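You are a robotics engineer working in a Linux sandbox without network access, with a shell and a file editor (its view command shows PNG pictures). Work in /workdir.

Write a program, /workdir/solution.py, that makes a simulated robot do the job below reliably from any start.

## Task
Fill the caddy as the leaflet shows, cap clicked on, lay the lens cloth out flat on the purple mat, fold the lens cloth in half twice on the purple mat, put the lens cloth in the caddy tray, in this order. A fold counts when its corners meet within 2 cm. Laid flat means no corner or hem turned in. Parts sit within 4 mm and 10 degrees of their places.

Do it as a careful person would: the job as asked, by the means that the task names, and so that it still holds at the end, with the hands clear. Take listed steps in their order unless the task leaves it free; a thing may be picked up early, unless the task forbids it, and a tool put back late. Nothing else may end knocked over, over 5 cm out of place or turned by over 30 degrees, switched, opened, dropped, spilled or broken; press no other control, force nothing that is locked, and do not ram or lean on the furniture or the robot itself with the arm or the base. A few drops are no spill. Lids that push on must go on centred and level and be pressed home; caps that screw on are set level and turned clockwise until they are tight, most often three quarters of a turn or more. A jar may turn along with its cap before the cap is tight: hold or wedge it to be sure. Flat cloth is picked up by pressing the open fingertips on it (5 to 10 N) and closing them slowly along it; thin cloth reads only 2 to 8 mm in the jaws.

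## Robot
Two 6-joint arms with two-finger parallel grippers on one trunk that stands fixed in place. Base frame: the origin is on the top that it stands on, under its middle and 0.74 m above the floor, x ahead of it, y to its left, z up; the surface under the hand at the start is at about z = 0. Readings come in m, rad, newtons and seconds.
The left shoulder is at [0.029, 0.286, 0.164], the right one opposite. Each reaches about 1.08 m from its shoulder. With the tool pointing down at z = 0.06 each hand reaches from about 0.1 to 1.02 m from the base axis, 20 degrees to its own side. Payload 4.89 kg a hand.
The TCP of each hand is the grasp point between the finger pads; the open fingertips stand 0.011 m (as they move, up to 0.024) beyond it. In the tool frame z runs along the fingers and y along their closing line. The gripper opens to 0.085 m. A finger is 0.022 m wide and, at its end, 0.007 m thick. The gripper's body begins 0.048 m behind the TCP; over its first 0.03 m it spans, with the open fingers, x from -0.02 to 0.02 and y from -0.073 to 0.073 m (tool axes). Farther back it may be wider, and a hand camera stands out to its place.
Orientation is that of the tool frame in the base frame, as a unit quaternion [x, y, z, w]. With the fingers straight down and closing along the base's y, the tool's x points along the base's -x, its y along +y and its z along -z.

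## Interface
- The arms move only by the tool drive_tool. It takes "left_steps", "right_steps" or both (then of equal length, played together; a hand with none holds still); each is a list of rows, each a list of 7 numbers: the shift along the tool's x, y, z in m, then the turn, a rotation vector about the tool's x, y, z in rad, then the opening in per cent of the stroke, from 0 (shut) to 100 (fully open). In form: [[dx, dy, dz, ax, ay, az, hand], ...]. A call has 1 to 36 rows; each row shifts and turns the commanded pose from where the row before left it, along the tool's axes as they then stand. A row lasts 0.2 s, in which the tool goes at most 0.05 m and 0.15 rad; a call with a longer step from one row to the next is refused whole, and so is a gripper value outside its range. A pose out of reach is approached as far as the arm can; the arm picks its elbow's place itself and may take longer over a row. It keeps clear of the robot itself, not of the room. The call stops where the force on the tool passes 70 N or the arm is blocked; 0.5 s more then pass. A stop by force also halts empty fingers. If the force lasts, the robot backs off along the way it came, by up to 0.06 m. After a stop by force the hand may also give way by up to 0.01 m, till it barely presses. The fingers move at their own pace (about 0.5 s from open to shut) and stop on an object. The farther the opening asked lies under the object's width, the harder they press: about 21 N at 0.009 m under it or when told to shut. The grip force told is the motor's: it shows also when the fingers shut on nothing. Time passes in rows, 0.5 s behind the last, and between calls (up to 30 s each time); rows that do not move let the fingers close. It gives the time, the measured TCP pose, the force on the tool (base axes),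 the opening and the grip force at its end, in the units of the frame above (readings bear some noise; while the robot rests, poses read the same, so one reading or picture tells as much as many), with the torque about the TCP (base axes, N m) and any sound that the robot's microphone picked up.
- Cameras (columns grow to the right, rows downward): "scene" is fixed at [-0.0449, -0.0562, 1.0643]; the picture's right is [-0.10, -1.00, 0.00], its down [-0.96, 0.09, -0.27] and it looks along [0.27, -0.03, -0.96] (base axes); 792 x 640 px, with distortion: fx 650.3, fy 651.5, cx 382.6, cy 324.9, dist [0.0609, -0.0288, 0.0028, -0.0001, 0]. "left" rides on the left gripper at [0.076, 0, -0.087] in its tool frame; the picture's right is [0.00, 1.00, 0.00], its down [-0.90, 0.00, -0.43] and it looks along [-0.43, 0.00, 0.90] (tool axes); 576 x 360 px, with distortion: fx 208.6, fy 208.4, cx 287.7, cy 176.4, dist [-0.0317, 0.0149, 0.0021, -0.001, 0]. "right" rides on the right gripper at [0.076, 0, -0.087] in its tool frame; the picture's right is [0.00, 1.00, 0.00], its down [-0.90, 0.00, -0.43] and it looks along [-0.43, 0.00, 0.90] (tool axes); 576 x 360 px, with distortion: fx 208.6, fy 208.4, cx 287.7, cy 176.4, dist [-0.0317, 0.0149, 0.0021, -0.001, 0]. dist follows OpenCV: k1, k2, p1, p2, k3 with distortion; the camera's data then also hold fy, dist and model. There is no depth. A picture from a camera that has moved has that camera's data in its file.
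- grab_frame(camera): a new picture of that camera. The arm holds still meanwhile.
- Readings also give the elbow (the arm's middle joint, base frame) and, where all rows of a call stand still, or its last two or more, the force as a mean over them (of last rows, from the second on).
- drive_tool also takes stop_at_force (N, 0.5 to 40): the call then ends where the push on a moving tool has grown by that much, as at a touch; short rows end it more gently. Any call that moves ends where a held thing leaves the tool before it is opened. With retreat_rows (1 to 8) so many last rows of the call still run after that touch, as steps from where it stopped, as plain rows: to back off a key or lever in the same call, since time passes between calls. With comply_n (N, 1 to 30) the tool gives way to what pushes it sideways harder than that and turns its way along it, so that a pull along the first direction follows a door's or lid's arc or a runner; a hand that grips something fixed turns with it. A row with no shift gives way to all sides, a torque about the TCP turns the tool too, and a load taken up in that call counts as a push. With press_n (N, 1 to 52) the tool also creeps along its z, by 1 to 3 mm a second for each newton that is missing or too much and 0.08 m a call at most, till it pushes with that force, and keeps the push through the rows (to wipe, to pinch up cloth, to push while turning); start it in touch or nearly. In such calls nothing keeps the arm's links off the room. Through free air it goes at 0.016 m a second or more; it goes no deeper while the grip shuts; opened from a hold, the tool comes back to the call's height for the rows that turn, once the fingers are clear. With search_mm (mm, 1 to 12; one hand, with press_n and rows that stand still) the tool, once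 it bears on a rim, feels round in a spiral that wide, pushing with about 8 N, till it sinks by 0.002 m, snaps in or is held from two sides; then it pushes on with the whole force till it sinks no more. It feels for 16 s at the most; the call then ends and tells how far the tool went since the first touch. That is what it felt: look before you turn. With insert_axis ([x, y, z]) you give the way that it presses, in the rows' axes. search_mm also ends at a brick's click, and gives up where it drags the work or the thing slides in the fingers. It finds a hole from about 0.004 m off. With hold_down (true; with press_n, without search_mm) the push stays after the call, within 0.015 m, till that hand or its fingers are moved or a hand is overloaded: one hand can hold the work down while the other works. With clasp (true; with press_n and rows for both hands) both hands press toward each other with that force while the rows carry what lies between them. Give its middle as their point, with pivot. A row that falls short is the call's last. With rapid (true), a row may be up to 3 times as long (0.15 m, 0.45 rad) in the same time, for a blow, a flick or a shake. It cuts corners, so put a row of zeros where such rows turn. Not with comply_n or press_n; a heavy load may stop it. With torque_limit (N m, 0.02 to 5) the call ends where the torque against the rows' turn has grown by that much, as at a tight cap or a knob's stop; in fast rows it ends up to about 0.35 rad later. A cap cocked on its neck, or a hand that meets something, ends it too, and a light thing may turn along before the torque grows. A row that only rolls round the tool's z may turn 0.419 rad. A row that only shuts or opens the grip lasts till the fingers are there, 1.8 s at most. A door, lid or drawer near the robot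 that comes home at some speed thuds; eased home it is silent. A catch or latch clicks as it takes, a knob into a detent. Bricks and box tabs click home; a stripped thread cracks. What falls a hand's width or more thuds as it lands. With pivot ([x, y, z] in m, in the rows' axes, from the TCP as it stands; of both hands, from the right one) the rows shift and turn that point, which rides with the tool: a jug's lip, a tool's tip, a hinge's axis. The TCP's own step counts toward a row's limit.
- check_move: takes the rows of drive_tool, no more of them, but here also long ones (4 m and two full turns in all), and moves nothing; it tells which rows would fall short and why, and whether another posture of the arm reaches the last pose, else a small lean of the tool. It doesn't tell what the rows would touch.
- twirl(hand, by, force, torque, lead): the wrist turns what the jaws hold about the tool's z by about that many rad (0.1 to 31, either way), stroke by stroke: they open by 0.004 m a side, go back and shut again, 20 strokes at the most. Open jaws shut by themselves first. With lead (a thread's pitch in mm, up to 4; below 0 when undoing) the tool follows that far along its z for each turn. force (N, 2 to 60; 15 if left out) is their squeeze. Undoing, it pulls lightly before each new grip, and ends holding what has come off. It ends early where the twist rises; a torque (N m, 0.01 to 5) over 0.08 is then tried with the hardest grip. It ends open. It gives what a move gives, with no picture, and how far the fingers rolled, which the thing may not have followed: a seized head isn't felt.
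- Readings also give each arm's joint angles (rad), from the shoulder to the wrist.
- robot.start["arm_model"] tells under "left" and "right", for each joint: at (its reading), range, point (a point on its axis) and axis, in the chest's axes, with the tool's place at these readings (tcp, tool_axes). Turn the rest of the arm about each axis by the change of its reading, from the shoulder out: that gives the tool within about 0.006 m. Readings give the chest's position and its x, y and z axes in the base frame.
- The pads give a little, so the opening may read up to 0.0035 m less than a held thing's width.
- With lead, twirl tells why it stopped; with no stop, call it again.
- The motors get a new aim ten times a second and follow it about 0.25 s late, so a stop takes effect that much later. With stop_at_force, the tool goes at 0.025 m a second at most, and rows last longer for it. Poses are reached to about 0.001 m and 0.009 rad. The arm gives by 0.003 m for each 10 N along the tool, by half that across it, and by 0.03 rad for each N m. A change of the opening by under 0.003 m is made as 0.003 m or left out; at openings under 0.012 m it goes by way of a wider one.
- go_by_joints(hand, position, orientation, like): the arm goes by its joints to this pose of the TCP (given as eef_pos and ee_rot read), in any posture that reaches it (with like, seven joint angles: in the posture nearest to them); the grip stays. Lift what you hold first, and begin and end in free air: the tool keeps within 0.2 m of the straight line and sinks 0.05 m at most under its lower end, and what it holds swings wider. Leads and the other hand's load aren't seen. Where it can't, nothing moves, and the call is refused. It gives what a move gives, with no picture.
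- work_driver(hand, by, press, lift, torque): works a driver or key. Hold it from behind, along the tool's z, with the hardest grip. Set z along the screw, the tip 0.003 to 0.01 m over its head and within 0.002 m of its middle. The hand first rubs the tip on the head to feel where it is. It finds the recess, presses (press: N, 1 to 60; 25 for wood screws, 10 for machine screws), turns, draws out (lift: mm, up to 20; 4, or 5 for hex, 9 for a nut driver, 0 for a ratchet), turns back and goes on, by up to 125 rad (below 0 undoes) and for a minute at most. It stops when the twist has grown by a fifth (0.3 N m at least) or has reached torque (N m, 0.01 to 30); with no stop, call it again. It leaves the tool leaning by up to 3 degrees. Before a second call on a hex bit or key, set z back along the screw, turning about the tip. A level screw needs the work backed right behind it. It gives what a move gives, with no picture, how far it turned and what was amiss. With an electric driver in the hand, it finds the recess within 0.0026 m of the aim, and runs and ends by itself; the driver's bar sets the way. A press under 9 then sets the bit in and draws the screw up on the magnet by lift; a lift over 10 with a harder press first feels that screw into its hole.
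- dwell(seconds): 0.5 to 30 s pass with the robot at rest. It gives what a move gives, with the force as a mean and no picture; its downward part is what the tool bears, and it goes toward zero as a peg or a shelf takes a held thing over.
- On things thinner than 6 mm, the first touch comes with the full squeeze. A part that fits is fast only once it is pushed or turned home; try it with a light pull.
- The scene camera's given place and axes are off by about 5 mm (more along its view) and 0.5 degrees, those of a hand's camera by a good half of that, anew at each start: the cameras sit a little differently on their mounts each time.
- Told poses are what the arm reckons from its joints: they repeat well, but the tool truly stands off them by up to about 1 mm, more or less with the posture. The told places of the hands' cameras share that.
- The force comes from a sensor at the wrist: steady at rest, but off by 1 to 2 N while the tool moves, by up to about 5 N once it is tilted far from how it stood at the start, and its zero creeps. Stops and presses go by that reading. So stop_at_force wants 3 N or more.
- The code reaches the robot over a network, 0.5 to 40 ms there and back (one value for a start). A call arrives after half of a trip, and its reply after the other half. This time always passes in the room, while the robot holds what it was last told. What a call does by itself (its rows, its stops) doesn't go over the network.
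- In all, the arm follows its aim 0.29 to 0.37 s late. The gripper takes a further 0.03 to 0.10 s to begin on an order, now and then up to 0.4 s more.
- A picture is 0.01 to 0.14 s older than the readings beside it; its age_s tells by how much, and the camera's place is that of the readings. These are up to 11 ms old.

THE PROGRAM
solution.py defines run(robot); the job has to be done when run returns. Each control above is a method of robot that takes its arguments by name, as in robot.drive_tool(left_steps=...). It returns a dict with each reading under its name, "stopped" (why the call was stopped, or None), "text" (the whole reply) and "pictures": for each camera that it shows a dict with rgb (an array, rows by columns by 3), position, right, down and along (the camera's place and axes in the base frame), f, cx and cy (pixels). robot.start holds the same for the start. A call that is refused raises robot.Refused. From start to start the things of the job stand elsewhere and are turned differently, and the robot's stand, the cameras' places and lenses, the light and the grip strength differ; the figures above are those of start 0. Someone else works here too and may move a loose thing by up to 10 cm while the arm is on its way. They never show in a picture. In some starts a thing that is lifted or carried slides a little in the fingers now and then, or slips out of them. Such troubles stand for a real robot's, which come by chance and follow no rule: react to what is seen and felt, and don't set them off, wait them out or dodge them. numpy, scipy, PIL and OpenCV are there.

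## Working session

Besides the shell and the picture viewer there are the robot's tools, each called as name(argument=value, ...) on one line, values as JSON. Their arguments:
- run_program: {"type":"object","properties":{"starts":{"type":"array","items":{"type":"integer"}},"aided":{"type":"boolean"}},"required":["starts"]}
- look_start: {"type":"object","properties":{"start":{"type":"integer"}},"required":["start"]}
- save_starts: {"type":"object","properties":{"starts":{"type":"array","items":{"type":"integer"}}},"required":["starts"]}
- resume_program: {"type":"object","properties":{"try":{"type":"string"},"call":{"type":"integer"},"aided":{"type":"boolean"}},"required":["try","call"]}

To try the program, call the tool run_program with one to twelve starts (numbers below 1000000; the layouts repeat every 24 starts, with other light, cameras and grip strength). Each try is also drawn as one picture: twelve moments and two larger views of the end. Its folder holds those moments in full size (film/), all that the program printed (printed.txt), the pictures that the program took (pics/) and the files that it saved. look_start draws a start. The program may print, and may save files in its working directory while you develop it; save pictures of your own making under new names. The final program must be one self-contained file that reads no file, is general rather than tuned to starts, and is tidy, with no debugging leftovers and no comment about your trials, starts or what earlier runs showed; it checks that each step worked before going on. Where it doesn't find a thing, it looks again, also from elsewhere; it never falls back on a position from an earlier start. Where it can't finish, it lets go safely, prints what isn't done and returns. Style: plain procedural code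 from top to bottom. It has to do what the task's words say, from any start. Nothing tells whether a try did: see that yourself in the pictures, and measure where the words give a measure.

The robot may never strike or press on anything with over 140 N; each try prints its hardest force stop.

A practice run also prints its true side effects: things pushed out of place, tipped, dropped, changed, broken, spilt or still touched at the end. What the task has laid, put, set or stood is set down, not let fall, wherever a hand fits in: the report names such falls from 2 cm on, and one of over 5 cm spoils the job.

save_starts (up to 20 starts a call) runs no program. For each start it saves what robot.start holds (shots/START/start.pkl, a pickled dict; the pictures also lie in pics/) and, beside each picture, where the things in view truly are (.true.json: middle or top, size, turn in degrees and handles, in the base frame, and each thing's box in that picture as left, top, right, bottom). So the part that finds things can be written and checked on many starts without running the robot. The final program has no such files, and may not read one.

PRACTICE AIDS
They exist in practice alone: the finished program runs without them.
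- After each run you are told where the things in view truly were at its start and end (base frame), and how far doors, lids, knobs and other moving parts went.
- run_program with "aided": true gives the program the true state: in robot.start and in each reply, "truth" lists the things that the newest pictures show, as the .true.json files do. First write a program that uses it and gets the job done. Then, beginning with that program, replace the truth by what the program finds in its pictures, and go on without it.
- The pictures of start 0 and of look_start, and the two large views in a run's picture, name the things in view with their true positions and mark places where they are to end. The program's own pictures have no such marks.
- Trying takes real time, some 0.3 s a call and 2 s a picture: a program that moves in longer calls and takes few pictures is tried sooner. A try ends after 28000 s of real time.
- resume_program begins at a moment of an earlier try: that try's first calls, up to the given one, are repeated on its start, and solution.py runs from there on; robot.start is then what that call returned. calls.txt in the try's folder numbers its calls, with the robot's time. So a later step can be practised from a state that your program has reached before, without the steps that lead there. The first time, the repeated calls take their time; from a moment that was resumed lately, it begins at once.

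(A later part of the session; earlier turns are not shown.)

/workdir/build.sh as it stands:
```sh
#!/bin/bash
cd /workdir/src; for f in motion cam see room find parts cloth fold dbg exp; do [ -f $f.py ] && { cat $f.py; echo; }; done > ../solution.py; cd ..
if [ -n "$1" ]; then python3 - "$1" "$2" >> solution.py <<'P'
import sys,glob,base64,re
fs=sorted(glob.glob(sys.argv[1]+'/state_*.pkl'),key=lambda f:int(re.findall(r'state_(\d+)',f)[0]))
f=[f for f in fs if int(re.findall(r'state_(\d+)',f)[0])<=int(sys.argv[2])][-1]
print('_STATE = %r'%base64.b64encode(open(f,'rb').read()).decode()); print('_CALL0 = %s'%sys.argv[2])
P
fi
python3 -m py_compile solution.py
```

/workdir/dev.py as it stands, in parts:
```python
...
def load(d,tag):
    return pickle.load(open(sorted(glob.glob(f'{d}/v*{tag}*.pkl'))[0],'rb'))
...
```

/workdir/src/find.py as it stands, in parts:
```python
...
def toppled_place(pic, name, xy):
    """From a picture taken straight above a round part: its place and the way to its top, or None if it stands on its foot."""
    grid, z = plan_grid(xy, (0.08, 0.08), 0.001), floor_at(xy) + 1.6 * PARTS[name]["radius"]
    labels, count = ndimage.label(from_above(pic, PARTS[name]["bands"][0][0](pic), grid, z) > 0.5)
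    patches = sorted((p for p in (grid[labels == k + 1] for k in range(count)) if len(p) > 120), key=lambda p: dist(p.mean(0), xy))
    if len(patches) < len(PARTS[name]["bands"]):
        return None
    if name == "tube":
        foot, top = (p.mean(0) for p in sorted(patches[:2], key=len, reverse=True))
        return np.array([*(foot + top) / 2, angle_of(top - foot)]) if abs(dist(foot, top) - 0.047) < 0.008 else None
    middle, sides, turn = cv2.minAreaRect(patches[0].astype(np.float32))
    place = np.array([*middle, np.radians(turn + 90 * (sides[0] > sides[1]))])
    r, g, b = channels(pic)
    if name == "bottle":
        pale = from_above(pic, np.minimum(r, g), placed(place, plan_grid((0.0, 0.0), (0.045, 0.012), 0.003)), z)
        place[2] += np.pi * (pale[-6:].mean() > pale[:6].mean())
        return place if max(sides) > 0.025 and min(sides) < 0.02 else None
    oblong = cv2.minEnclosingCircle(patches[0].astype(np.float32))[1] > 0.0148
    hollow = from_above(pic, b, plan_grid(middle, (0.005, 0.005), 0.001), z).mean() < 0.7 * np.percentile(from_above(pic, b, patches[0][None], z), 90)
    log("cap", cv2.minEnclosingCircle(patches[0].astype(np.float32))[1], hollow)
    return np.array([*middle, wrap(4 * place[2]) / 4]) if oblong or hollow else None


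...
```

View /workdir/runs/065_start25/pics/000_scene.png

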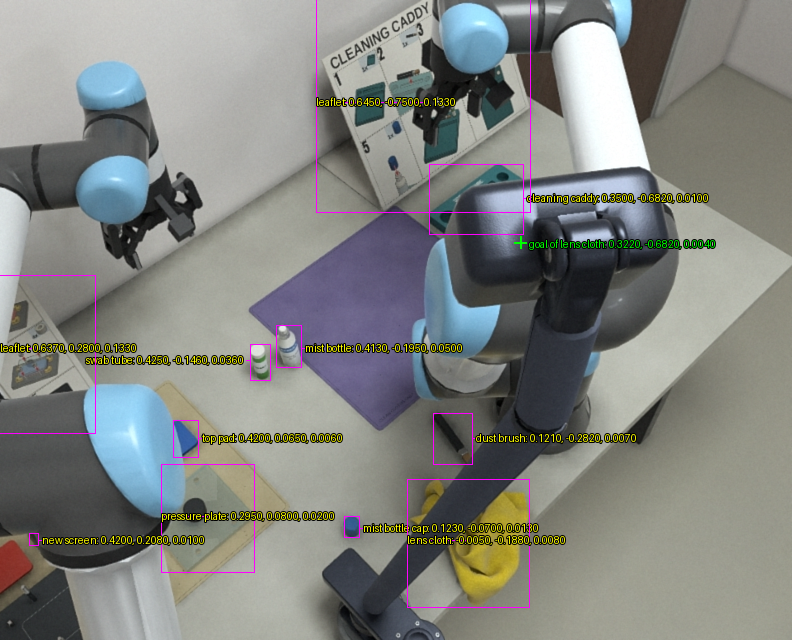

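```bash
cd /workdir && sed -i 's/> 0.0148/> 0.0144/' src/find.py && ./build.sh && python3 - <<'E'
import json,glob
seen=set()
for f in glob.glob('shots/1/pics/*.true.json')+glob.glob('shots/25/pics/*.true.json'):
    j=json.load(open(f)); j=j if isinstance(j,list) else j.get('things',j)
    for t in j:
        k=(t['name'],tuple(t.get('centre',t.get('top',[]))))
        if k not in seen and 'nut' not in k[0]: seen.add(k); print(k,t.get('size'))
E
cat runs/014_start1/printed.txt | head -20; cut -c1-200 runs/014_start1/log.txt | head -20
```

```text
('swab tube', (0.425, -0.146, 0.036)) [0.023, 0.023, 0.072]
('mist bottle', (0.413, -0.195, 0.05)) [0.03, 0.03, 0.099]
('mist bottle cap', (0.123, -0.07, 0.013)) [0.023, 0.023, 0.025]
('lens cloth', (-0.005, -0.188, 0.008)) None
('purple mat', (0.38, -0.39, 0.002)) [0.36, 0.336]
('caddy tray', (0.322, -0.682, 0.004)) [0.182, 0.182]
('top pad', (0.42, 0.065, 0.006)) [0.12, 0.056, 0.008]
('cleaning caddy', (0.35, -0.682, 0.01)) [0.196, 0.252, 0.02]
('pressure plate', (0.295, 0.08, 0.02)) [0.12, 0.116, 0.035]
('leaflet', (0.645, -0.75, 0.133)) [0.42, 0.193, 0.265]
('new screen', (0.42, 0.208, 0.01)) [0.123, 0.057, 0.003]
('leaflet', (0.637, 0.28, 0.133)) [0.42, 0.193, 0.265]
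('dust brush', (0.121, -0.282, 0.007)) [0.1, 0.013, 0.013]
TROUBLE the brush could not be put in its place
  #1 t=6 STOP stopped in row 30 (left hand): the force on the tool passed its limit at 70 N (the readings are from after the stop); the commanded pose is now the measured one []
[mat] #11 t=20/30 l 145 833 399 h1.7 w85.1 | r 381 -394 280 h1.6 w85.1  
[ 0.3797 -0.3908 -0.0005  0.3357  0.3593] [ 3.3  0.9 -1.8 -1.1 -1.8  5.3]
  #12 t=22 STOP stopped in row 3 (left hand): the force on the tool passed its limit at 70 N (the readings are from after the stop); the commanded pose is now the measured one []
  check: right hand would fall short: row 3 (row 3: joint 3 at its end (1 is at the shoulder); short by 0.031 m and 0.035 rad; no clear posture reaches the las
  check: right hand would fall short: row 3 (row 3: joint 3 at its end (1 is at the shoulder); short by 0.063 m and 0.035 rad; no clear posture reaches the las
  check: right hand would fall short: row 3 (row 3: joint 3 at its end (1 is at the shoulder); short by 0.026 m and 0.017 rad; no clear posture reaches the las
[surveyed] #27 t=34/50 l 116 838 403 h1.7 w85.1 | r 481 -91 250 h-1.6 w85.1  
  check: left hand would fall short: row 10, 11, 12, 13, 14 (row 10: the arm would meet the other arm; short by 0.038 m and 0.0 rad; another posture of the arm
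  check: left hand would fall short: row 10, 11, 12, 13, 14 (row 10: the arm would meet the other arm; short by 0.038 m and 0.0 rad; another posture of the arm
  check: left hand would fall short: row 12 (row 12: the arm would meet the robot's body; short by 0.019 m and 0.0 rad; another posture of the arm reaches the 
  check: left hand would fall short: row 10, 11, 12, 13, 14 (row 10: the arm would meet the other arm; short by 0.038 m and 0.0 rad; another posture of the arm
  check: left hand would fall short: row 6, 7, 8, 9, 10, 11, 12, 13, 14 (row 6: the arm would meet the other arm; short by 0.004 m and 0.017 rad; another postu
  check: left hand would fall short: row 12 (row 12: the arm would meet the robot's body; short by 0.019 m and 0.0 rad; another posture of the arm reaches the 
  check: left hand would fall short: row 10, 11, 12, 13, 14 (row 10: the arm would meet the other arm; short by 0.038 m and 0.0 rad; another posture of the arm
  check: left hand would fall short: row 10, 11, 12, 13, 14 (row 10: the arm would meet the other arm; short by 0.038 m and 0.0 rad; another posture of the arm
  check: left hand would fall short: row 12 (row 12: the arm would meet the robot's body; short by 0.019 m and 0.0 rad; another posture of the arm reaches the 
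  check: left hand would fall short: row 10, 11, 12, 13, 14 (row 10: the arm would meet the other arm; short by 0.038 m and 0.0 rad; another posture of the arm
  check: left hand would fall short: row 6, 7, 8, 9, 10, 11, 12, 13, 14 (row 6: the arm would meet the other arm; short by 0.004 m and 0.017 rad; another postu
  check: left hand would fall short: row 12 (row 12: the arm would meet the robot's body; short by 0.019 m and 0.0 rad; another posture of the arm reaches the 
```

run_program(starts=[90,91,92,93,94,95,96,98,99,100,101,102], aided=true)

```text
start 90: the program ran to its end; ended at 703 s after 377 calls; force stops 0; side effects: none; picture: runs/066_start90/film.png
truly, at the start (base frame, m): dust brush middle [0.328, 0.227, 0.007], turned -101.0 degrees; swab tube middle [0.148, 0.154, 0.036], turned -69.0 degrees; mist bottle middle [0.401, 0.305, 0.05], turned -82.0 degrees; mist bottle cap middle [0.176, 0.211, 0.013], turned 103.0 degrees; lens cloth middle [0.073, 0.227, 0.018], its own corners [[0.168, 0.22, 0.02], [0.139, 0.289, 0.016], [0.019, 0.209, 0.001], [0.083, 0.117, 0.001]], 25% lying open; purple mat top [0.38, 0.01, 0.002], turned -90.0 degrees; caddy tray top [0.322, -0.282, 0.004], turned -90.0 degrees; leaflet middle [0.642, -0.344, 0.133], turned -91.0 degrees; cleaning caddy middle [0.35, -0.282, 0.01], turned -90.0 degrees; thumb nut middle [0.485, 0.49, 0.009], turned -90.0 degrees; thumb nut middle [0.485, 0.542, 0.009], turned -90.0 degrees; leaflet middle [0.637, 0.68, 0.133], turned -90.0 degrees; thumb nut middle [0.485, 0.594, 0.009], turned -90.0 degrees
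truly, at the end (base frame, m): dust brush middle [0.445, -0.283, 0.022], turned -90.0 degrees; swab tube middle [0.445, -0.358, 0.04], turned -144.0 degrees; mist bottle middle [0.445, -0.207, 0.054], turned -142.0 degrees; mist bottle cap middle [0.445, -0.207, 0.094], turned 29.0 degrees; lens cloth middle [0.322, -0.291, 0.011], its own corners [[0.394, -0.223, 0.02], [0.386, -0.228, 0.014], [0.382, -0.224, 0.005], [0.375, -0.249, 0.006]], 27% lying open; purple mat top [0.38, 0.01, 0.002], turned -90.0 degrees; caddy tray top [0.322, -0.282, 0.004], turned -90.0 degrees; cleaning caddy middle [0.35, -0.282, 0.01], turned -90.0 degrees; leaflet middle [0.642, -0.344, 0.133], turned -91.0 degrees
DONE 703

start 91: the program ran to its end; ended at 515 s after 241 calls; force stops 0; side effects: none; picture: runs/066_start91/film.png
truly, at the start (base frame, m): dust brush middle [0.118, 0.187, 0.007], turned 9.0 degrees; swab tube middle [0.32, 0.169, 0.036], turned 148.0 degrees; mist bottle middle [0.549, 0.225, 0.05], turned 96.0 degrees; mist bottle cap middle [0.267, 0.285, 0.013], turned -67.0 degrees; lens cloth middle [-0.029, 0.253, 0.019], its own corners [[0.06, 0.197, 0.001], [0.061, 0.273, 0.013], [-0.104, 0.279, -0.012], [-0.083, 0.165, 0.001]], 26% lying open; purple mat top [0.33, -0.04, 0.002], turned -90.0 degrees; caddy tray top [0.272, -0.332, 0.004], turned -90.0 degrees; leaflet middle [0.597, -0.407, 0.133], turned -89.0 degrees; cleaning caddy middle [0.3, -0.332, 0.01], turned -90.0 degrees; thumb nut middle [0.435, 0.44, 0.009], turned -90.0 degrees; top pad middle [0.37, 0.415, 0.006], turned -90.0 degrees; thumb nut middle [0.435, 0.492, 0.009], turned -90.0 degrees; thumb nut middle [0.435, 0.544, 0.009], turned -90.0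 degrees
truly, at the end (base frame, m): dust brush middle [0.392, -0.325, 0.022], turned -90.0 degrees; swab tube middle [0.391, -0.398, 0.04], turned 91.0 degrees; mist bottle middle [0.394, -0.248, 0.054], turned 44.0 degrees; mist bottle cap middle [0.394, -0.248, 0.094], turned -127.0 degrees; lens cloth middle [0.272, -0.326, 0.01], its own corners [[0.334, -0.259, 0.009], [0.341, -0.26, 0.007], [0.339, -0.259, 0.005], [0.335, -0.272, 0.005]], 26% lying open; purple mat top [0.33, -0.04, 0.002], turned -90.0 degrees; caddy tray top [0.271, -0.322, 0.004], turned -90.0 degrees; cleaning caddy middle [0.299, -0.322, 0.01], turned -90.0 degrees; leaflet middle [0.597, -0.407, 0.133], turned -89.0 degrees
DONE 514

start 92: the program ran to its end; ended at 492 s after 249 calls; force stops 0; side effects: none; picture: runs/066_start92/film.png
truly, at the start (base frame, m): dust brush middle [0.376, 0.227, 0.007], turned -121.0 degrees; swab tube middle [0.375, 0.336, 0.036], turned -82.0 degrees; mist bottle middle [0.572, 0.298, 0.05], turned -53.0 degrees; mist bottle cap middle [0.307, 0.245, 0.013], turned -147.0 degrees; lens cloth middle [0.031, 0.256, 0.015], its own corners [[0.122, 0.234, 0.005], [0.088, 0.313, 0.023], [-0.06, 0.265, -0.046], [0.019, 0.153, 0.001]], 25% lying open; purple mat top [0.38, 0.01, 0.002], turned -90.0 degrees; caddy tray top [0.322, -0.282, 0.004], turned -90.0 degrees; leaflet middle [0.646, -0.321, 0.133], turned -89.0 degrees; thumb nut middle [0.485, 0.49, 0.009], turned -90.0 degrees; top pad middle [0.42, 0.465, 0.006], turned -90.0 degrees; thumb nut middle [0.485, 0.542, 0.009], turned -90.0 degrees; thumb nut middle [0.485, 0.594, 0.009], turned -90.0 degrees; pressure plate middle [0.295, 0.48, 0.02], turned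 -90.0 degrees; cleaning caddy middle [0.35, -0.282, 0.01], turned -90.0 degrees; new screen middle [0.42, 0.608, 0.01], turned -90.0 degrees; thumb nut middle [0.485, 0.646, 0.009], turned -90.0 degrees
truly, at the end (base frame, m): dust brush middle [0.443, -0.284, 0.022], turned -90.0 degrees; swab tube middle [0.444, -0.356, 0.04], turned -138.0 degrees; mist bottle middle [0.444, -0.206, 0.054], turned 178.0 degrees; mist bottle cap middle [0.444, -0.206, 0.094], turned 153.0 degrees; lens cloth middle [0.33, -0.283, 0.009], its own corners [[0.396, -0.229, 0.005], [0.395, -0.216, 0.008], [0.4, -0.215, 0.01], [0.396, -0.224, 0.012]], 27% lying open; purple mat top [0.38, 0.01, 0.002], turned -90.0 degrees; caddy tray top [0.322, -0.282, 0.004], turned -90.0 degrees; cleaning caddy middle [0.35, -0.282, 0.01], turned -90.0 degrees; leaflet middle [0.646, -0.321, 0.133], turned -89.0 degrees
DONE 492

start 93: the program ran to its end; ended at 1043 s after 505 calls; force stops 0; side effects: none; picture: runs/066_start93/film.png
truly, at the start (base frame, m): dust brush middle [0.44, 0.226, 0.007], turned -168.0 degrees; swab tube middle [0.162, 0.272, 0.036], turned -132.0 degrees; mist bottle middle [0.261, 0.211, 0.05], turned -100.0 degrees; mist bottle cap middle [0.331, 0.323, 0.013], turned -149.0 degrees; lens cloth middle [0.01, 0.251, 0.013], its own corners [[0.117, 0.228, 0.001], [0.09, 0.299, 0.009], [-0.059, 0.305, -0.069], [-0.014, 0.141, 0.001]], 26% lying open; purple mat top [0.38, 0.01, 0.002], turned -90.0 degrees; caddy tray top [0.322, -0.282, 0.004], turned -90.0 degrees; leaflet middle [0.639, -0.349, 0.133], turned -91.0 degrees; cleaning caddy middle [0.35, -0.282, 0.01], turned -90.0 degrees; thumb nut middle [0.485, 0.49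, 0.009], turned -90.0 degrees; leaflet middle [0.637, 0.68, 0.133], turned -90.0 degrees; thumb nut middle [0.485, 0.542, 0.009], turned -90.0 degrees; top pad middle [0.42, 0.465, 0.006], turned -90.0 degrees; thumb nut middle [0.485, 0.594, 0.009], turned -90.0 degrees; thumb nut middle [0.485, 0.646, 0.009], turned -90.0 degrees; new screen middle [0.42, 0.608, 0.01], turned -90.0 degrees
truly, at the end (base frame, m): dust brush middle [0.444, -0.284, 0.022], turned -90.0 degrees; swab tube middle [0.445, -0.357, 0.04], turned 153.0 degrees; mist bottle middle [0.445, -0.206, 0.054], turned -159.0 degrees; mist bottle cap middle [0.445, -0.206, 0.094], turned 150.0 degrees; lens cloth middle [0.327, -0.298, 0.011], its own corners [[0.395, -0.232, 0.017], [0.384, -0.232, 0.02], [0.39, -0.243, 0.005], [0.392, -0.235, 0.013]], 27% lying open; purple mat top [0.38, 0.01, 0.002], turned -90.0 degrees; caddy tray top [0.323, -0.282, 0.004], turned -90.0 degrees; cleaning caddy middle [0.351, -0.282, 0.01], turned -90.0 degrees; leaflet middle [0.639, -0.349, 0.133], turned -91.0 degrees
DONE 1043

start 94: the program ran to its end; ended at 878 s after 466 calls; force stops 0; side effects: none; picture: runs/066_start94/film.png
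truly, at the start (base frame, m): dust brush middle [0.579, 0.037, 0.007], turned 24.0 degrees; swab tube middle [0.263, 0.242, 0.036], turned -68.0 degrees; mist bottle middle [0.355, 0.227, 0.05], turned -18.0 degrees; mist bottle cap middle [0.301, 0.173, 0.013], turned -90.0 degrees; lens cloth middle [-0.017, 0.222, 0.019], its own corners [[0.069, 0.181, 0.011], [0.06, 0.261, 0.013], [-0.069, 0.207, 0.001], [-0.043, 0.114, 0.001]], 23% lying open; purple mat top [0.33, -0.04, 0.002], turned -90.0 degrees; caddy tray top [0.272, -0.332, 0.004], turned -90.0 degrees; leaflet middle [0.595, -0.4, 0.133], turned -90.0 degrees; thumb nut middle [0.435, 0.44, 0.009], turned -90.0 degrees; top pad middle [0.37, 0.415, 0.006], turned -90.0 degrees; thumb nut middle [0.435, 0.492, 0.009], turned -90.0 degrees; thumb nut middle [0.435, 0.544, 0.009], turned -90.0 degrees; leaflet middle [0.586, 0.63, 0.133], turned -90.0 degrees; cleaning caddy middle [0.3, -0.332, 0.01], turned -90.0 degrees; new screen middle [0.37, 0.558, 0.01], turned -90.0 degrees; thumb nut middle [0.435, 0.596, 0.009], turned -90.0 degrees
truly, at the end (base frame, m): dust brush middle [0.392, -0.329, 0.022], turned -89.0 degrees; swab tube middle [0.391, -0.404, 0.04], turned -129.0 degrees; mist bottle middle [0.393, -0.253, 0.054], turned -79.0 degrees; mist bottle cap middle [0.393, -0.253, 0.094], turned -141.0 degrees; lens cloth middle [0.272, -0.328, 0.009], its own corners [[0.347, -0.266, 0.018], [0.335, -0.265, 0.005], [0.339, -0.274, 0.005], [0.325, -0.269, 0.013]], 27% lying open; purple mat top [0.33, -0.04, 0.002], turned -90.0 degrees; caddy tray top [0.27, -0.328, 0.004], turned -91.0 degrees; cleaning caddy middle [0.298, -0.328, 0.01], turned -91.0 degrees; leaflet middle [0.595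, -0.4, 0.133], turned -90.0 degrees
DONE 878

start 95: the program ran to its end; ended at 504 s after 244 calls; force stops 0; side effects: none; picture: runs/066_start95/film.png
truly, at the start (base frame, m): dust brush middle [0.355, 0.248, 0.007], turned 11.0 degrees; swab tube middle [0.207, 0.269, 0.036], turned 143.0 degrees; mist bottle middle [0.496, 0.237, 0.05], turned -105.0 degrees; mist bottle cap middle [0.198, 0.085, 0.013], turned -64.0 degrees; lens cloth middle [0.029, 0.191, 0.017], its own corners [[0.113, 0.158, 0.001], [0.106, 0.235, 0.013], [-0.036, 0.191, 0.001], [0.008, 0.082, 0.001]], 25% lying open; purple mat top [0.38, -0.04, 0.002], turned -90.0 degrees; caddy tray top [0.322, -0.332, 0.004], turned -90.0 degrees; leaflet middle [0.645, -0.4, 0.133], turned -90.0 degrees; cleaning caddy middle [0.35, -0.332, 0.01], turned -90.0 degrees; thumb nut middle [0.485, 0.44, 0.009], turned -90.0 degrees; leaflet middle [0.637, 0.63, 0.133], turned -90.0 degrees; thumb nut middle [0.485, 0.492, 0.009], turned -90.0 degrees; top pad middle [0.42, 0.415, 0.006], turned -90.0 degrees; thumb nut middle [0.485, 0.544, 0.009], turned -90.0 degrees; thumb nut middle [0.485, 0.596, 0.009], turned -90.0 degrees; new screen middle [0.42, 0.558, 0.01], turned -90.0 degrees
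truly, at the end (base frame, m): dust brush middle [0.445, -0.337, 0.022], turned -90.0 degrees; swab tube middle [0.443, -0.408, 0.04], turned 84.0 degrees; mist bottle middle [0.446, -0.26, 0.054], turned -153.0 degrees; mist bottle cap middle [0.446, -0.26, 0.094], turned -130.0 degrees; lens cloth middle [0.323, -0.336, 0.01], its own corners [[0.394, -0.269, 0.01], [0.385, -0.268, 0.008], [0.385, -0.28, 0.005], [0.383, -0.269, 0.013]], 26% lying open; purple mat top [0.38, -0.04, 0.002], turned -90.0 degrees; caddy tray top [0.322, -0.333, 0.004], turned -91.0 degrees; cleaning caddy middle [0.35, -0.333, 0.01], turned -91.0 degrees; leaflet middle [0.645, -0.4, 0.133], turned -90.0 degrees
DONE 504

start 96: the program ran to its end; ended at 811 s after 400 calls; force stops 0; side effects: none; picture: runs/066_start96/film.png
truly, at the start (base frame, m): dust brush middle [0.181, 0.175, 0.007], turned -47.0 degrees; swab tube middle [0.405, 0.244, 0.036], turned -176.0 degrees; mist bottle middle [0.513, 0.146, 0.05], turned 71.0 degrees; mist bottle cap middle [0.371, 0.2, 0.013], turned 46.0 degrees; lens cloth middle [0.011, 0.238, 0.018], its own corners [[0.106, 0.191, 0.001], [0.103, 0.261, 0.008], [-0.064, 0.255, 0.001], [-0.033, 0.135, 0.001]], 28% lying open; purple mat top [0.33, -0.04, 0.002], turned -90.0 degrees; caddy tray top [0.272, -0.332, 0.004], turned -90.0 degrees; leaflet middle [0.592, -0.363, 0.133], turned -90.0 degrees; thumb nut middle [0.435, 0.44, 0.009], turned -90.0 degrees; top pad middle [0.37, 0.415, 0.006], turned -90.0 degrees; thumb nut middle [0.435, 0.492, 0.009], turned -90.0 degrees; thumb nut middle [0.435, 0.544, 0.009], turned -90.0 degrees; cleaning caddy middle [0.3, -0.332, 0.01], turned -90.0 degrees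; pressure plate middle [0.245, 0.43, 0.02], turned -90.0 degrees; new screen middle [0.37, 0.558, 0.01], turned -90.0 degrees; leaflet middle [0.587, 0.63, 0.133], turned -90.0 degrees
truly, at the end (base frame, m): dust brush middle [0.395, -0.333, 0.022], turned -90.0 degrees; swab tube middle [0.396, -0.407, 0.04], turned 136.0 degrees; mist bottle middle [0.395, -0.257, 0.054], turned 26.0 degrees; mist bottle cap middle [0.395, -0.257, 0.094], turned 18.0 degrees; lens cloth middle [0.272, -0.332, 0.012], its own corners [[0.321, -0.272, 0.005], [0.336, -0.262, 0.009], [0.339, -0.261, 0.011], [0.33, -0.268, 0.019]], 26% lying open; purple mat top [0.33, -0.04, 0.002], turned -90.0 degrees; caddy tray top [0.272, -0.332, 0.004], turned -90.0 degrees; cleaning caddy middle [0.3, -0.332, 0.01], turned -90.0 degrees; leaflet middle [0.592, -0.363, 0.133], turned -90.0 degrees
DONE 812

start 98: the program ran to its end; ended at 1051 s after 606 calls; force stops 0; side effects: none; picture: runs/066_start98/film.png
truly, at the start (base frame, m): dust brush middle [0.478, 0.125, 0.007], turned -103.0 degrees; swab tube middle [0.363, 0.123, 0.036], turned -16.0 degrees; mist bottle middle [0.304, 0.132, 0.05], turned -145.0 degrees; lens cloth middle [0.107, 0.122, 0.018], its own corners [[0.199, 0.079, 0.02], [0.19, 0.163, 0.011], [0.039, 0.117, 0.001], [0.062, 0.02, 0.001]], 25% lying open; purple mat top [0.38, -0.09, 0.002], turned -90.0 degrees; caddy tray top [0.322, -0.382, 0.004], turned -90.0 degrees; leaflet middle [0.647, -0.423, 0.133], turned -89.0 degrees; cleaning caddy middle [0.35, -0.382, 0.01], turned -90.0 degrees; thumb nut middle [0.485, 0.39, 0.009], turned -90.0 degrees; top pad middle [0.42, 0.365, 0.006], turned -90.0 degrees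; thumb nut middle [0.485, 0.442, 0.009], turned -90.0 degrees
truly, at the end (base frame, m): dust brush middle [0.441, -0.382, 0.022], turned -90.0 degrees; swab tube middle [0.441, -0.456, 0.04], turned -31.0 degrees; mist bottle middle [0.44, -0.306, 0.054], turned -178.0 degrees; mist bottle cap middle [0.44, -0.306, 0.094], turned -127.0 degrees; lens cloth middle [0.386, -0.072, 0.004], its own corners [[0.248, -0.208, 0.007], [0.27, 0.051, 0.009], [0.524, 0.068, 0.003], [0.52, -0.207, 0.011]], 98% lying open; purple mat top [0.38, -0.09, 0.002], turned -90.0 degrees; caddy tray top [0.319, -0.382, 0.004], turned -90.0 degrees; top pad middle [0.42, 0.365, 0.006], turned -90.0 degrees; thumb nut middle [0.485, 0.39, 0.009], turned -90.0 degrees; thumb nut middle [0.485, 0.442, 0.009], turned -90.0 degrees; pressure plate middle [0.295, 0.38, 0.02], turned -90.0 degrees; thumb nut middle [0.485, 0.494, 0.009], turned -90.0 degrees; new screen middle [0.42, 0.508, 0.01], turned -90.0 degrees; thumb nut middle [0.485, 0.546, 0.009], turned -90.0 degrees; leaflet middle [0.637, 0.58, 0.133], turned -90.0 degrees; press base middle [0.3, 0.58, 0.035], turned -90.0 degrees
TROUBLE

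start 99: the program ran to its end; ended at 467 s after 240 calls; force stops 0; side effects: none; picture: runs/066_start99/film.png
truly, at the start (base frame, m): dust brush middle [0.438, 0.175, 0.007], turned -121.0 degrees; swab tube middle [0.224, 0.145, 0.036], turned 155.0 degrees; mist bottle middle [0.3, 0.14, 0.05], turned 97.0 degrees; mist bottle cap middle [0.162, 0.276, 0.013], turned -120.0 degrees; lens cloth middle [0.086, 0.16, 0.017], its own corners [[0.177, 0.115, 0.001], [0.164, 0.2, 0.015], [0.027, 0.153, 0.001], [0.049, 0.06, 0.001]], 26% lying open; purple mat top [0.38, -0.09, 0.002], turned -90.0 degrees; caddy tray top [0.322, -0.382, 0.004], turned -90.0 degrees; leaflet middle [0.645, -0.45, 0.133], turned -90.0 degrees; thumb nut middle [0.485, 0.39, 0.009], turned -90.0 degrees; cleaning caddy middle [0.35, -0.382, 0.01], turned -90.0 degrees; top pad middle [0.42, 0.365, 0.006], turned -90.0 degrees; thumb nut middle [0.485, 0.442, 0.009], turned -90.0 degrees
truly, at the end (base frame, m): dust brush middle [0.448, -0.383, 0.022], turned -88.0 degrees; swab tube middle [0.45, -0.454, 0.04], turned 119.0 degrees; mist bottle middle [0.445, -0.305, 0.054], turned 38.0 degrees; mist bottle cap middle [0.445, -0.305, 0.094], turned 168.0 degrees; lens cloth middle [0.323, -0.384, 0.008], its own corners [[0.388, -0.313, 0.005], [0.382, -0.327, 0.005], [0.38, -0.314, 0.015], [0.386, -0.312, 0.01]], 26% lying open; purple mat top [0.38, -0.09, 0.002], turned -90.0 degrees; caddy tray top [0.325, -0.383, 0.004], turned -88.0 degrees; cleaning caddy middle [0.353, -0.382, 0.01], turned -88.0 degrees; leaflet middle [0.645, -0.45, 0.133], turned -90.0 degrees
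DONE 467

start 100: the program ran to its end; ended at 835 s after 410 calls; force stops 0; side effects: none; picture: runs/066_start100/film.png
truly, at the start (base frame, m): dust brush middle [0.309, 0.276, 0.007], turned -20.0 degrees; swab tube middle [0.421, 0.169, 0.036], turned 30.0 degrees; mist bottle middle [0.323, 0.207, 0.05], turned 117.0 degrees; lens cloth middle [0.071, 0.216, 0.016], its own corners [[0.171, 0.173, 0.001], [0.157, 0.248, 0.02], [0.004, 0.217, 0.001], [0.045, 0.117, 0.001]], 27% lying open; purple mat top [0.33, -0.04, 0.002], turned -90.0 degrees; caddy tray top [0.272, -0.332, 0.004], turned -90.0 degrees; leaflet middle [0.586, -0.383, 0.133], turned -92.0 degrees; cleaning caddy middle [0.3, -0.332, 0.01], turned -90.0 degrees; thumb nut middle [0.435, 0.44, 0.009], turned -90.0 degrees; top pad middle [0.37, 0.415, 0.006], turned -90.0 degrees
truly, at the end (base frame, m): dust brush middle [0.392, -0.333, 0.022], turned -91.0 degrees; swab tube middle [0.392, -0.404, 0.04], turned -15.0 degrees; mist bottle middle [0.394, -0.254, 0.054], turned 59.0 degrees; mist bottle cap middle [0.394, -0.254, 0.094], turned -28.0 degrees; lens cloth middle [0.273, -0.331, 0.008], its own corners [[0.344, -0.267, 0.006], [0.343, -0.269, 0.005], [0.338, -0.277, 0.005], [0.33, -0.267, 0.009]], 26% lying open; purple mat top [0.33, -0.04, 0.002], turned -90.0 degrees; caddy tray top [0.271, -0.327, 0.004], turned -91.0 degrees; cleaning caddy middle [0.299, -0.328, 0.01], turned -91.0 degrees; leaflet middle [0.586, -0.383, 0.133], turned -92.0 degrees
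DONE 834

start 101: the program ran to its end; ended at 1084 s after 534 calls; force stops 0; side effects: none; picture: runs/066_start101/film.png
truly, at the start (base frame, m): dust brush middle [0.311, 0.162, 0.008], turned 91.0 degrees; swab tube middle [0.373, 0.241, 0.036], turned 28.0 degrees; mist bottle middle [0.139, 0.137, 0.05], turned 118.0 degrees; mist bottle cap middle [0.219, 0.161, 0.013], turned 87.0 degrees; lens cloth middle [-0.007, 0.251, 0.017], its own corners [[0.071, 0.194, 0.012], [0.081, 0.267, 0.008], [-0.08, 0.273, 0.001], [-0.062, 0.154, 0.001]], 25% lying open; purple mat top [0.33, -0.04, 0.002], turned -90.0 degrees; caddy tray top [0.272, -0.332, 0.004], turned -90.0 degrees; leaflet middle [0.594, -0.406, 0.133], turned -90.0 degrees; thumb nut middle [0.435, 0.44, 0.009], turned -90.0 degrees; top pad middle [0.37, 0.415, 0.006], turned -90.0 degrees; thumb nut middle [0.435, 0.492, 0.009], turned -90.0 degrees; thumb nut middle [0.435, 0.544, 0.009], turned -90.0 degrees; pressure plate middle [0.245, 0.43, 0.02], turned -90.0 degrees; cleaning caddy middle [0.3, -0.332, 0.01], turned -90.0 degrees; new screen middle [0.37, 0.558, 0.01], turned -90.0 degrees; leaflet middle [0.587, 0.63, 0.133], turned -90.0 degrees
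truly, at the end (base frame, m): dust brush middle [0.393, -0.333, 0.022], turned -90.0 degrees; swab tube middle [0.393, -0.407, 0.04], turned 124.0 degrees; mist bottle middle [0.394, -0.257, 0.054], turned 43.0 degrees; mist bottle cap middle [0.394, -0.257, 0.094], turned 30.0 degrees; lens cloth middle [0.315, -0.02, 0.006], its own corners [[0.444, -0.152, 0.013], [0.191, -0.148, 0.003], [0.18, 0.091, 0.003], [0.444, 0.111, 0.007]], 87% lying open; purple mat top [0.33, -0.04, 0.002], turned -90.0 degrees; caddy tray top [0.272, -0.332, 0.004], turned -90.0 degrees; top pad middle [0.37, 0.415, 0.006], turned -90.0 degrees; thumb nut middle [0.435, 0.44, 0.009], turned -90.0 degrees; thumb nut middle [0.435, 0.492, 0.009], turned -90.0 degrees; pressure plate middle [0.245, 0.43, 0.02], turned -90.0 degrees; thumb nut middle [0.435, 0.544, 0.009], turned -90.0 degrees; new screen middle [0.37, 0.558, 0.01], turned -90.0 degrees; thumb nut middle [0.435, 0.596, 0.009], turned -90.0 degrees; leaflet middle [0.587, 0.63, 0.133], turned -90.0 degrees; press base middle [0.25, 0.63, 0.035], turned -90.0 degrees
TROUBLE

start 102: the program ran to its end; ended at 526 s after 261 calls; force stops 0; side effects: none; picture: runs/066_start102/film.png
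truly, at the start (base frame, m): dust brush middle [0.539, 0.212, 0.007], turned -102.0 degrees; swab tube middle [0.483, 0.207, 0.036], turned -60.0 degrees; mist bottle middle [0.309, 0.202, 0.05], turned 23.0 degrees; mist bottle cap middle [0.393, 0.299, 0.013], turned -31.0 degrees; lens cloth middle [-0.072, 0.27, -0.01], its own corners [[0.031, 0.206, 0.001], [0.033, 0.289, 0.017], [-0.089, 0.296, -0.059], [-0.085, 0.285, -0.116]], 25% lying open; purple mat top [0.33, -0.04, 0.002], turned -90.0 degrees; caddy tray top [0.272, -0.332, 0.004], turned -90.0 degrees; leaflet middle [0.596, -0.41, 0.133], turned -92.0 degrees; cleaning caddy middle [0.3, -0.332, 0.01], turned -90.0 degrees; thumb nut middle [0.435, 0.44, 0.009], turned -90.0 degrees; top pad middle [0.37, 0.415, 0.006], turned -90.0 degrees; thumb nut middle [0.435, 0.492, 0.009], turned -90.0 degrees; leaflet middle [0.587, 0.63, 0.133], turned -90.0 degrees; thumb nut middle [0.435, 0.544, 0.009], turned -90.0 degrees
truly, at the end (base frame, m): dust brush middle [0.394, -0.332, 0.022], turned -92.0 degrees; swab tube middle [0.393, -0.405, 0.04], turned -97.0 degrees; mist bottle middle [0.398, -0.256, 0.054], turned -43.0 degrees; mist bottle cap middle [0.398, -0.256, 0.094], turned -91.0 degrees; lens cloth middle [0.276, -0.329, 0.008], its own corners [[0.34, -0.275, 0.005], [0.345, -0.282, 0.016], [0.347, -0.262, 0.006], [0.347, -0.264, 0.005]], 26% lying open; purple mat top [0.33, -0.04, 0.002], turned -90.0 degrees; caddy tray top [0.274, -0.327, 0.004], turned -92.0 degrees; cleaning caddy middle [0.302, -0.328, 0.01], turned -92.0 degrees; leaflet middle [0.596, -0.41, 0.133], turned -92.0 degrees
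DONE 526
```

```bash
cd /workdir; python3 st.py 066; cat folds2.py; python3 folds2.py 066
```

```text
90: cap@122 .42 | .39 | .40 | .43 | .79 v' .79 ^' .89 v' .89 ^' .95 < .97 v' .94 ^' .99 v' .97 v' .96 | .95 v' 1.00 > 1.00 < .99 > 1.01 FOLD@550 s(0.,0.) s(0.,6.) s(3.,8.) s(5.5,10.) .49 FOLD@644 .25 <50.6> TRAY <32.2> end@703
91: cap@203 .35 | .49 | .87 < .95 v' 1.00 FOLD@380 s(0.,0.) s(7.5,8.) .50 FOLD@438 .24 <24.1> TRAY <13.6> end@514
92: cap@167 .26 | .38 | .64 | .92 v' 1.00 FOLD@360 s(0.,0.) s(6.,5.5) s(7.5,8.) .49 FOLD@434 .24 <33.5> TRAY <14.6> end@492
93: cap@128 .28 | .40 | .69 | .74 < .84 > .85 < .92 ^' .99 v' 1.00 > .99 < .99 | .92 v' .99 > .99 ^' 1.00 FOLD@500 s(0.,0.) s(8.,7.) .49 FOLD@558 .25 <22.8> .25 .31 | .36 | .35 | .31 | .58 | .78 <' .87 > .94 v' .98 ^' 1.01 FOLD@901 s(0.,0.) s(7.,6.5) s(8.,8.5) .49 FOLD@982 .24 <19.7> TRAY <12.5> end@1043
94: cap@141 .27 | .30 | .55 | .75 v' .80 >' .81 ^' .92 v .98 ^' .97 < .98 < .97 > .98 v .99 ^' .99 < 1.00 | .94 ^' .98 v 1.00 v' 1.01 < .99 > .99 ^' 1.00 v' .97 ^' 1.00 < 1.00 > .99 v' 1.00 | .96 v' 1.00 > 1.01 ^' 1.00 < 1.01 FOLD@735 s(0.,0.) s(8.,6.) .50 FOLD@795 .25 <22.2> TRAY <22.2> end@878
95: cap@148 .34 | .37 | .71 | .91 v' .98 ^' 1.00 FOLD@364 s(0.,0.) s(6.,7.5) s(8.,8.) .49 FOLD@442 .24 <12.0> TRAY <14.2> end@504
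96: cap@123 .26 | .37 | .40 | .49 | .82 < .90 ^ .97 v' 1.00 FOLD@373 s(0.,4.5) s(7.,5.) s(7.,9.) .49 FOLD@452 .23 <21.9> .23 .40 | .51 | .94 v .98 ^' .98 ^' .98 > .98 < 1.00 FOLD@677 s(0.,0.) s(8.,7.) .49 FOLD@734 .23 <39.8> TRAY <21.1> end@812
98: cap@406 .31 | .35 | .75 > .83 < .95 > .99 FOLD@583 s(0.,0.) s(4.5,8.) s(6.5,9.5) .49 FOLD@672 .31 <88.5> .31 .31 | .74 > .76 < .83 < .86 > .88 < .90 > .90 < .91 > .89 | .85 < .96 > .99 > 1.00 v' 1.00 < .99 > 1.00 < 1.00 > .99 TROUBLE end@1052
99: cap@144 .30 | .38 | .77 ^' .77 ^' .77 v' .94 < .99 FOLD@347 s(0.,0.) s(7.5,7.) .49 FOLD@407 .24 <14.0> TRAY <15.5> end@467
100: cap@148 .28 | .52 | .56 | .94 v' .98 ^' 1.00 FOLD@353 s(0.,0.) s(10.,6.) .50 FOLD@418 .26 <26.2> .26 .39 | .53 | .68 | .79 < .83 ^ .90 v .97 ^' 1.00 < 1.01 FOLD@702 s(0.,0.) s(8.,7.) .50 FOLD@759 .25 <15.3> TRAY <14.0> end@834
101: cap@199 .29 | .40 | .51 | .53 | .84 v .89 ^' .97 v' .99 < .99 FOLD@496 s(0.,0.) s(5.5,9.5) .49 FOLD@563 .29 <102.5> .29 .37 | .42 | .79 v' .85 ^' .94 v .91 ^' .98 < .99 v 1.00 FOLD@786 s(0.,0.) s(6.5,0.) s(8.,10.5) .49 FOLD@865 .24 <39.1> .24 .33 | .35 | .42 | .45 | .88 TROUBLE end@1084
102: cap@201 .31 | .60 | .81 v' .92 ^' .98 v' .99 FOLD@389 s(0.,0.) s(7.,8.) .50 FOLD@448 .25 <13.6> TRAY <20.1> end@526
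# per attempt: corner offsets rel. L+ when fresh, after neatening, in tray
import sys,glob,numpy as np
from folds import C,sp
for p in sys.argv[1].split(','):
  for d in sorted(glob.glob(f'runs/{p}_*'),key=lambda f:int(f.split('start')[-1].split('_')[0])):
    idx=None; row=''
    for l in open(d+'/log.txt'):
        if l.startswith('[strip]') and ' C ' in l:
            if row: print(row); row=''
            K=C(l); o=np.argsort(K[:,1]); idx=[*o[2:][np.argsort(K[o[2:],0])],*o[:2][np.argsort(K[o[:2],0])][::-1]]; z1=K[idx,2]
        for tag in ('fresh','quarter','tray'):
            if l.startswith('['+tag+']') and idx is not None:
                K=C(l)[idx]
                if not row: row='%s %s %s z%s'%(p,d.split('start')[-1],l.split()[1],' '.join('%2d'%z for z in z1))
                row+=' |%s '%tag[0]+' '.join('%3d'%v for v in (K-K[1])[[0,2,3],:2].ravel())+' <%2.0f>'%sp(K,2)
    if row: print(row)
066 90 #359 z 6 12 17 15 |q  -5  -9 -16 -48  -8  -9 <51> |t  -8  -5 -19 -26 -12  -1 <32>
066 91 #219 z 5  3  7 16 |q -10  -2  -1  -2 -18 -16 <24> |t  -7   1  -2   1  -6 -12 <14>
066 92 #231 z 6  4  3  5 |q  -5 -12  -5  -3  -6 -33 <34> |t  -4  -9  -5  -1  -4 -14 <15>
066 93 #302 z 8  3  9  9 |q -14  -6 -21  -9 -16  -7 <23>
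066 93 #487 z15  6  3  9 |q -13  -5  -6  -8  -8 -18 <20> |t -11   0  -3  -3  -5 -11 <13>
066 94 #444 z 5  9 15 17 |q -22  -3 -17   0  -6  -6 <22> |t -22  -3 -12   1  -8  -8 <22>
066 95 #226 z 8  3  3  7 |q -12  -1  -8   1  -8  -9 <12> |t -11   0  -9   1  -9 -11 <14>
066 96 #246 z 5  4  9  8 |q -18  -9  -5  -4 -20  -9 <22>
066 96 #378 z11  3  3  7 |q -11  -6  -1  -2 -36 -17 <40> |t  -9  -7  -3  -1 -18 -11 <21>
066 98 #418 z16 11  3  5 |q   2  -4  83  -9  75 -47 <89>
066 99 #222 z10  5  3  5 |q -10  -2   4  -2  -5 -12 <14> |t  -6  -2   2  -1  -4 -15 <16>
066 100 #231 z 6  3 14 14 |q   7 -21 -10  -1   0 -17 <26>
066 100 #388 z 5  3  7  6 |q -15  -3  -2  -1  -6  -9 <15> |t -14   0  -1  -2  -6 -10 <14>
066 101 #300 z15 14  3 15 |q  71 -27 -22 -13  80 -23 <102>
066 101 #447 z 7  3  3  5 |q -23  -3   7  -5   2 -33 <39>
066 102 #239 z10  3 10 15 |q  -7 -10   0  -2  -8 -11 <14> |t  -2 -20   0  -2  -7 -13 <20>
```

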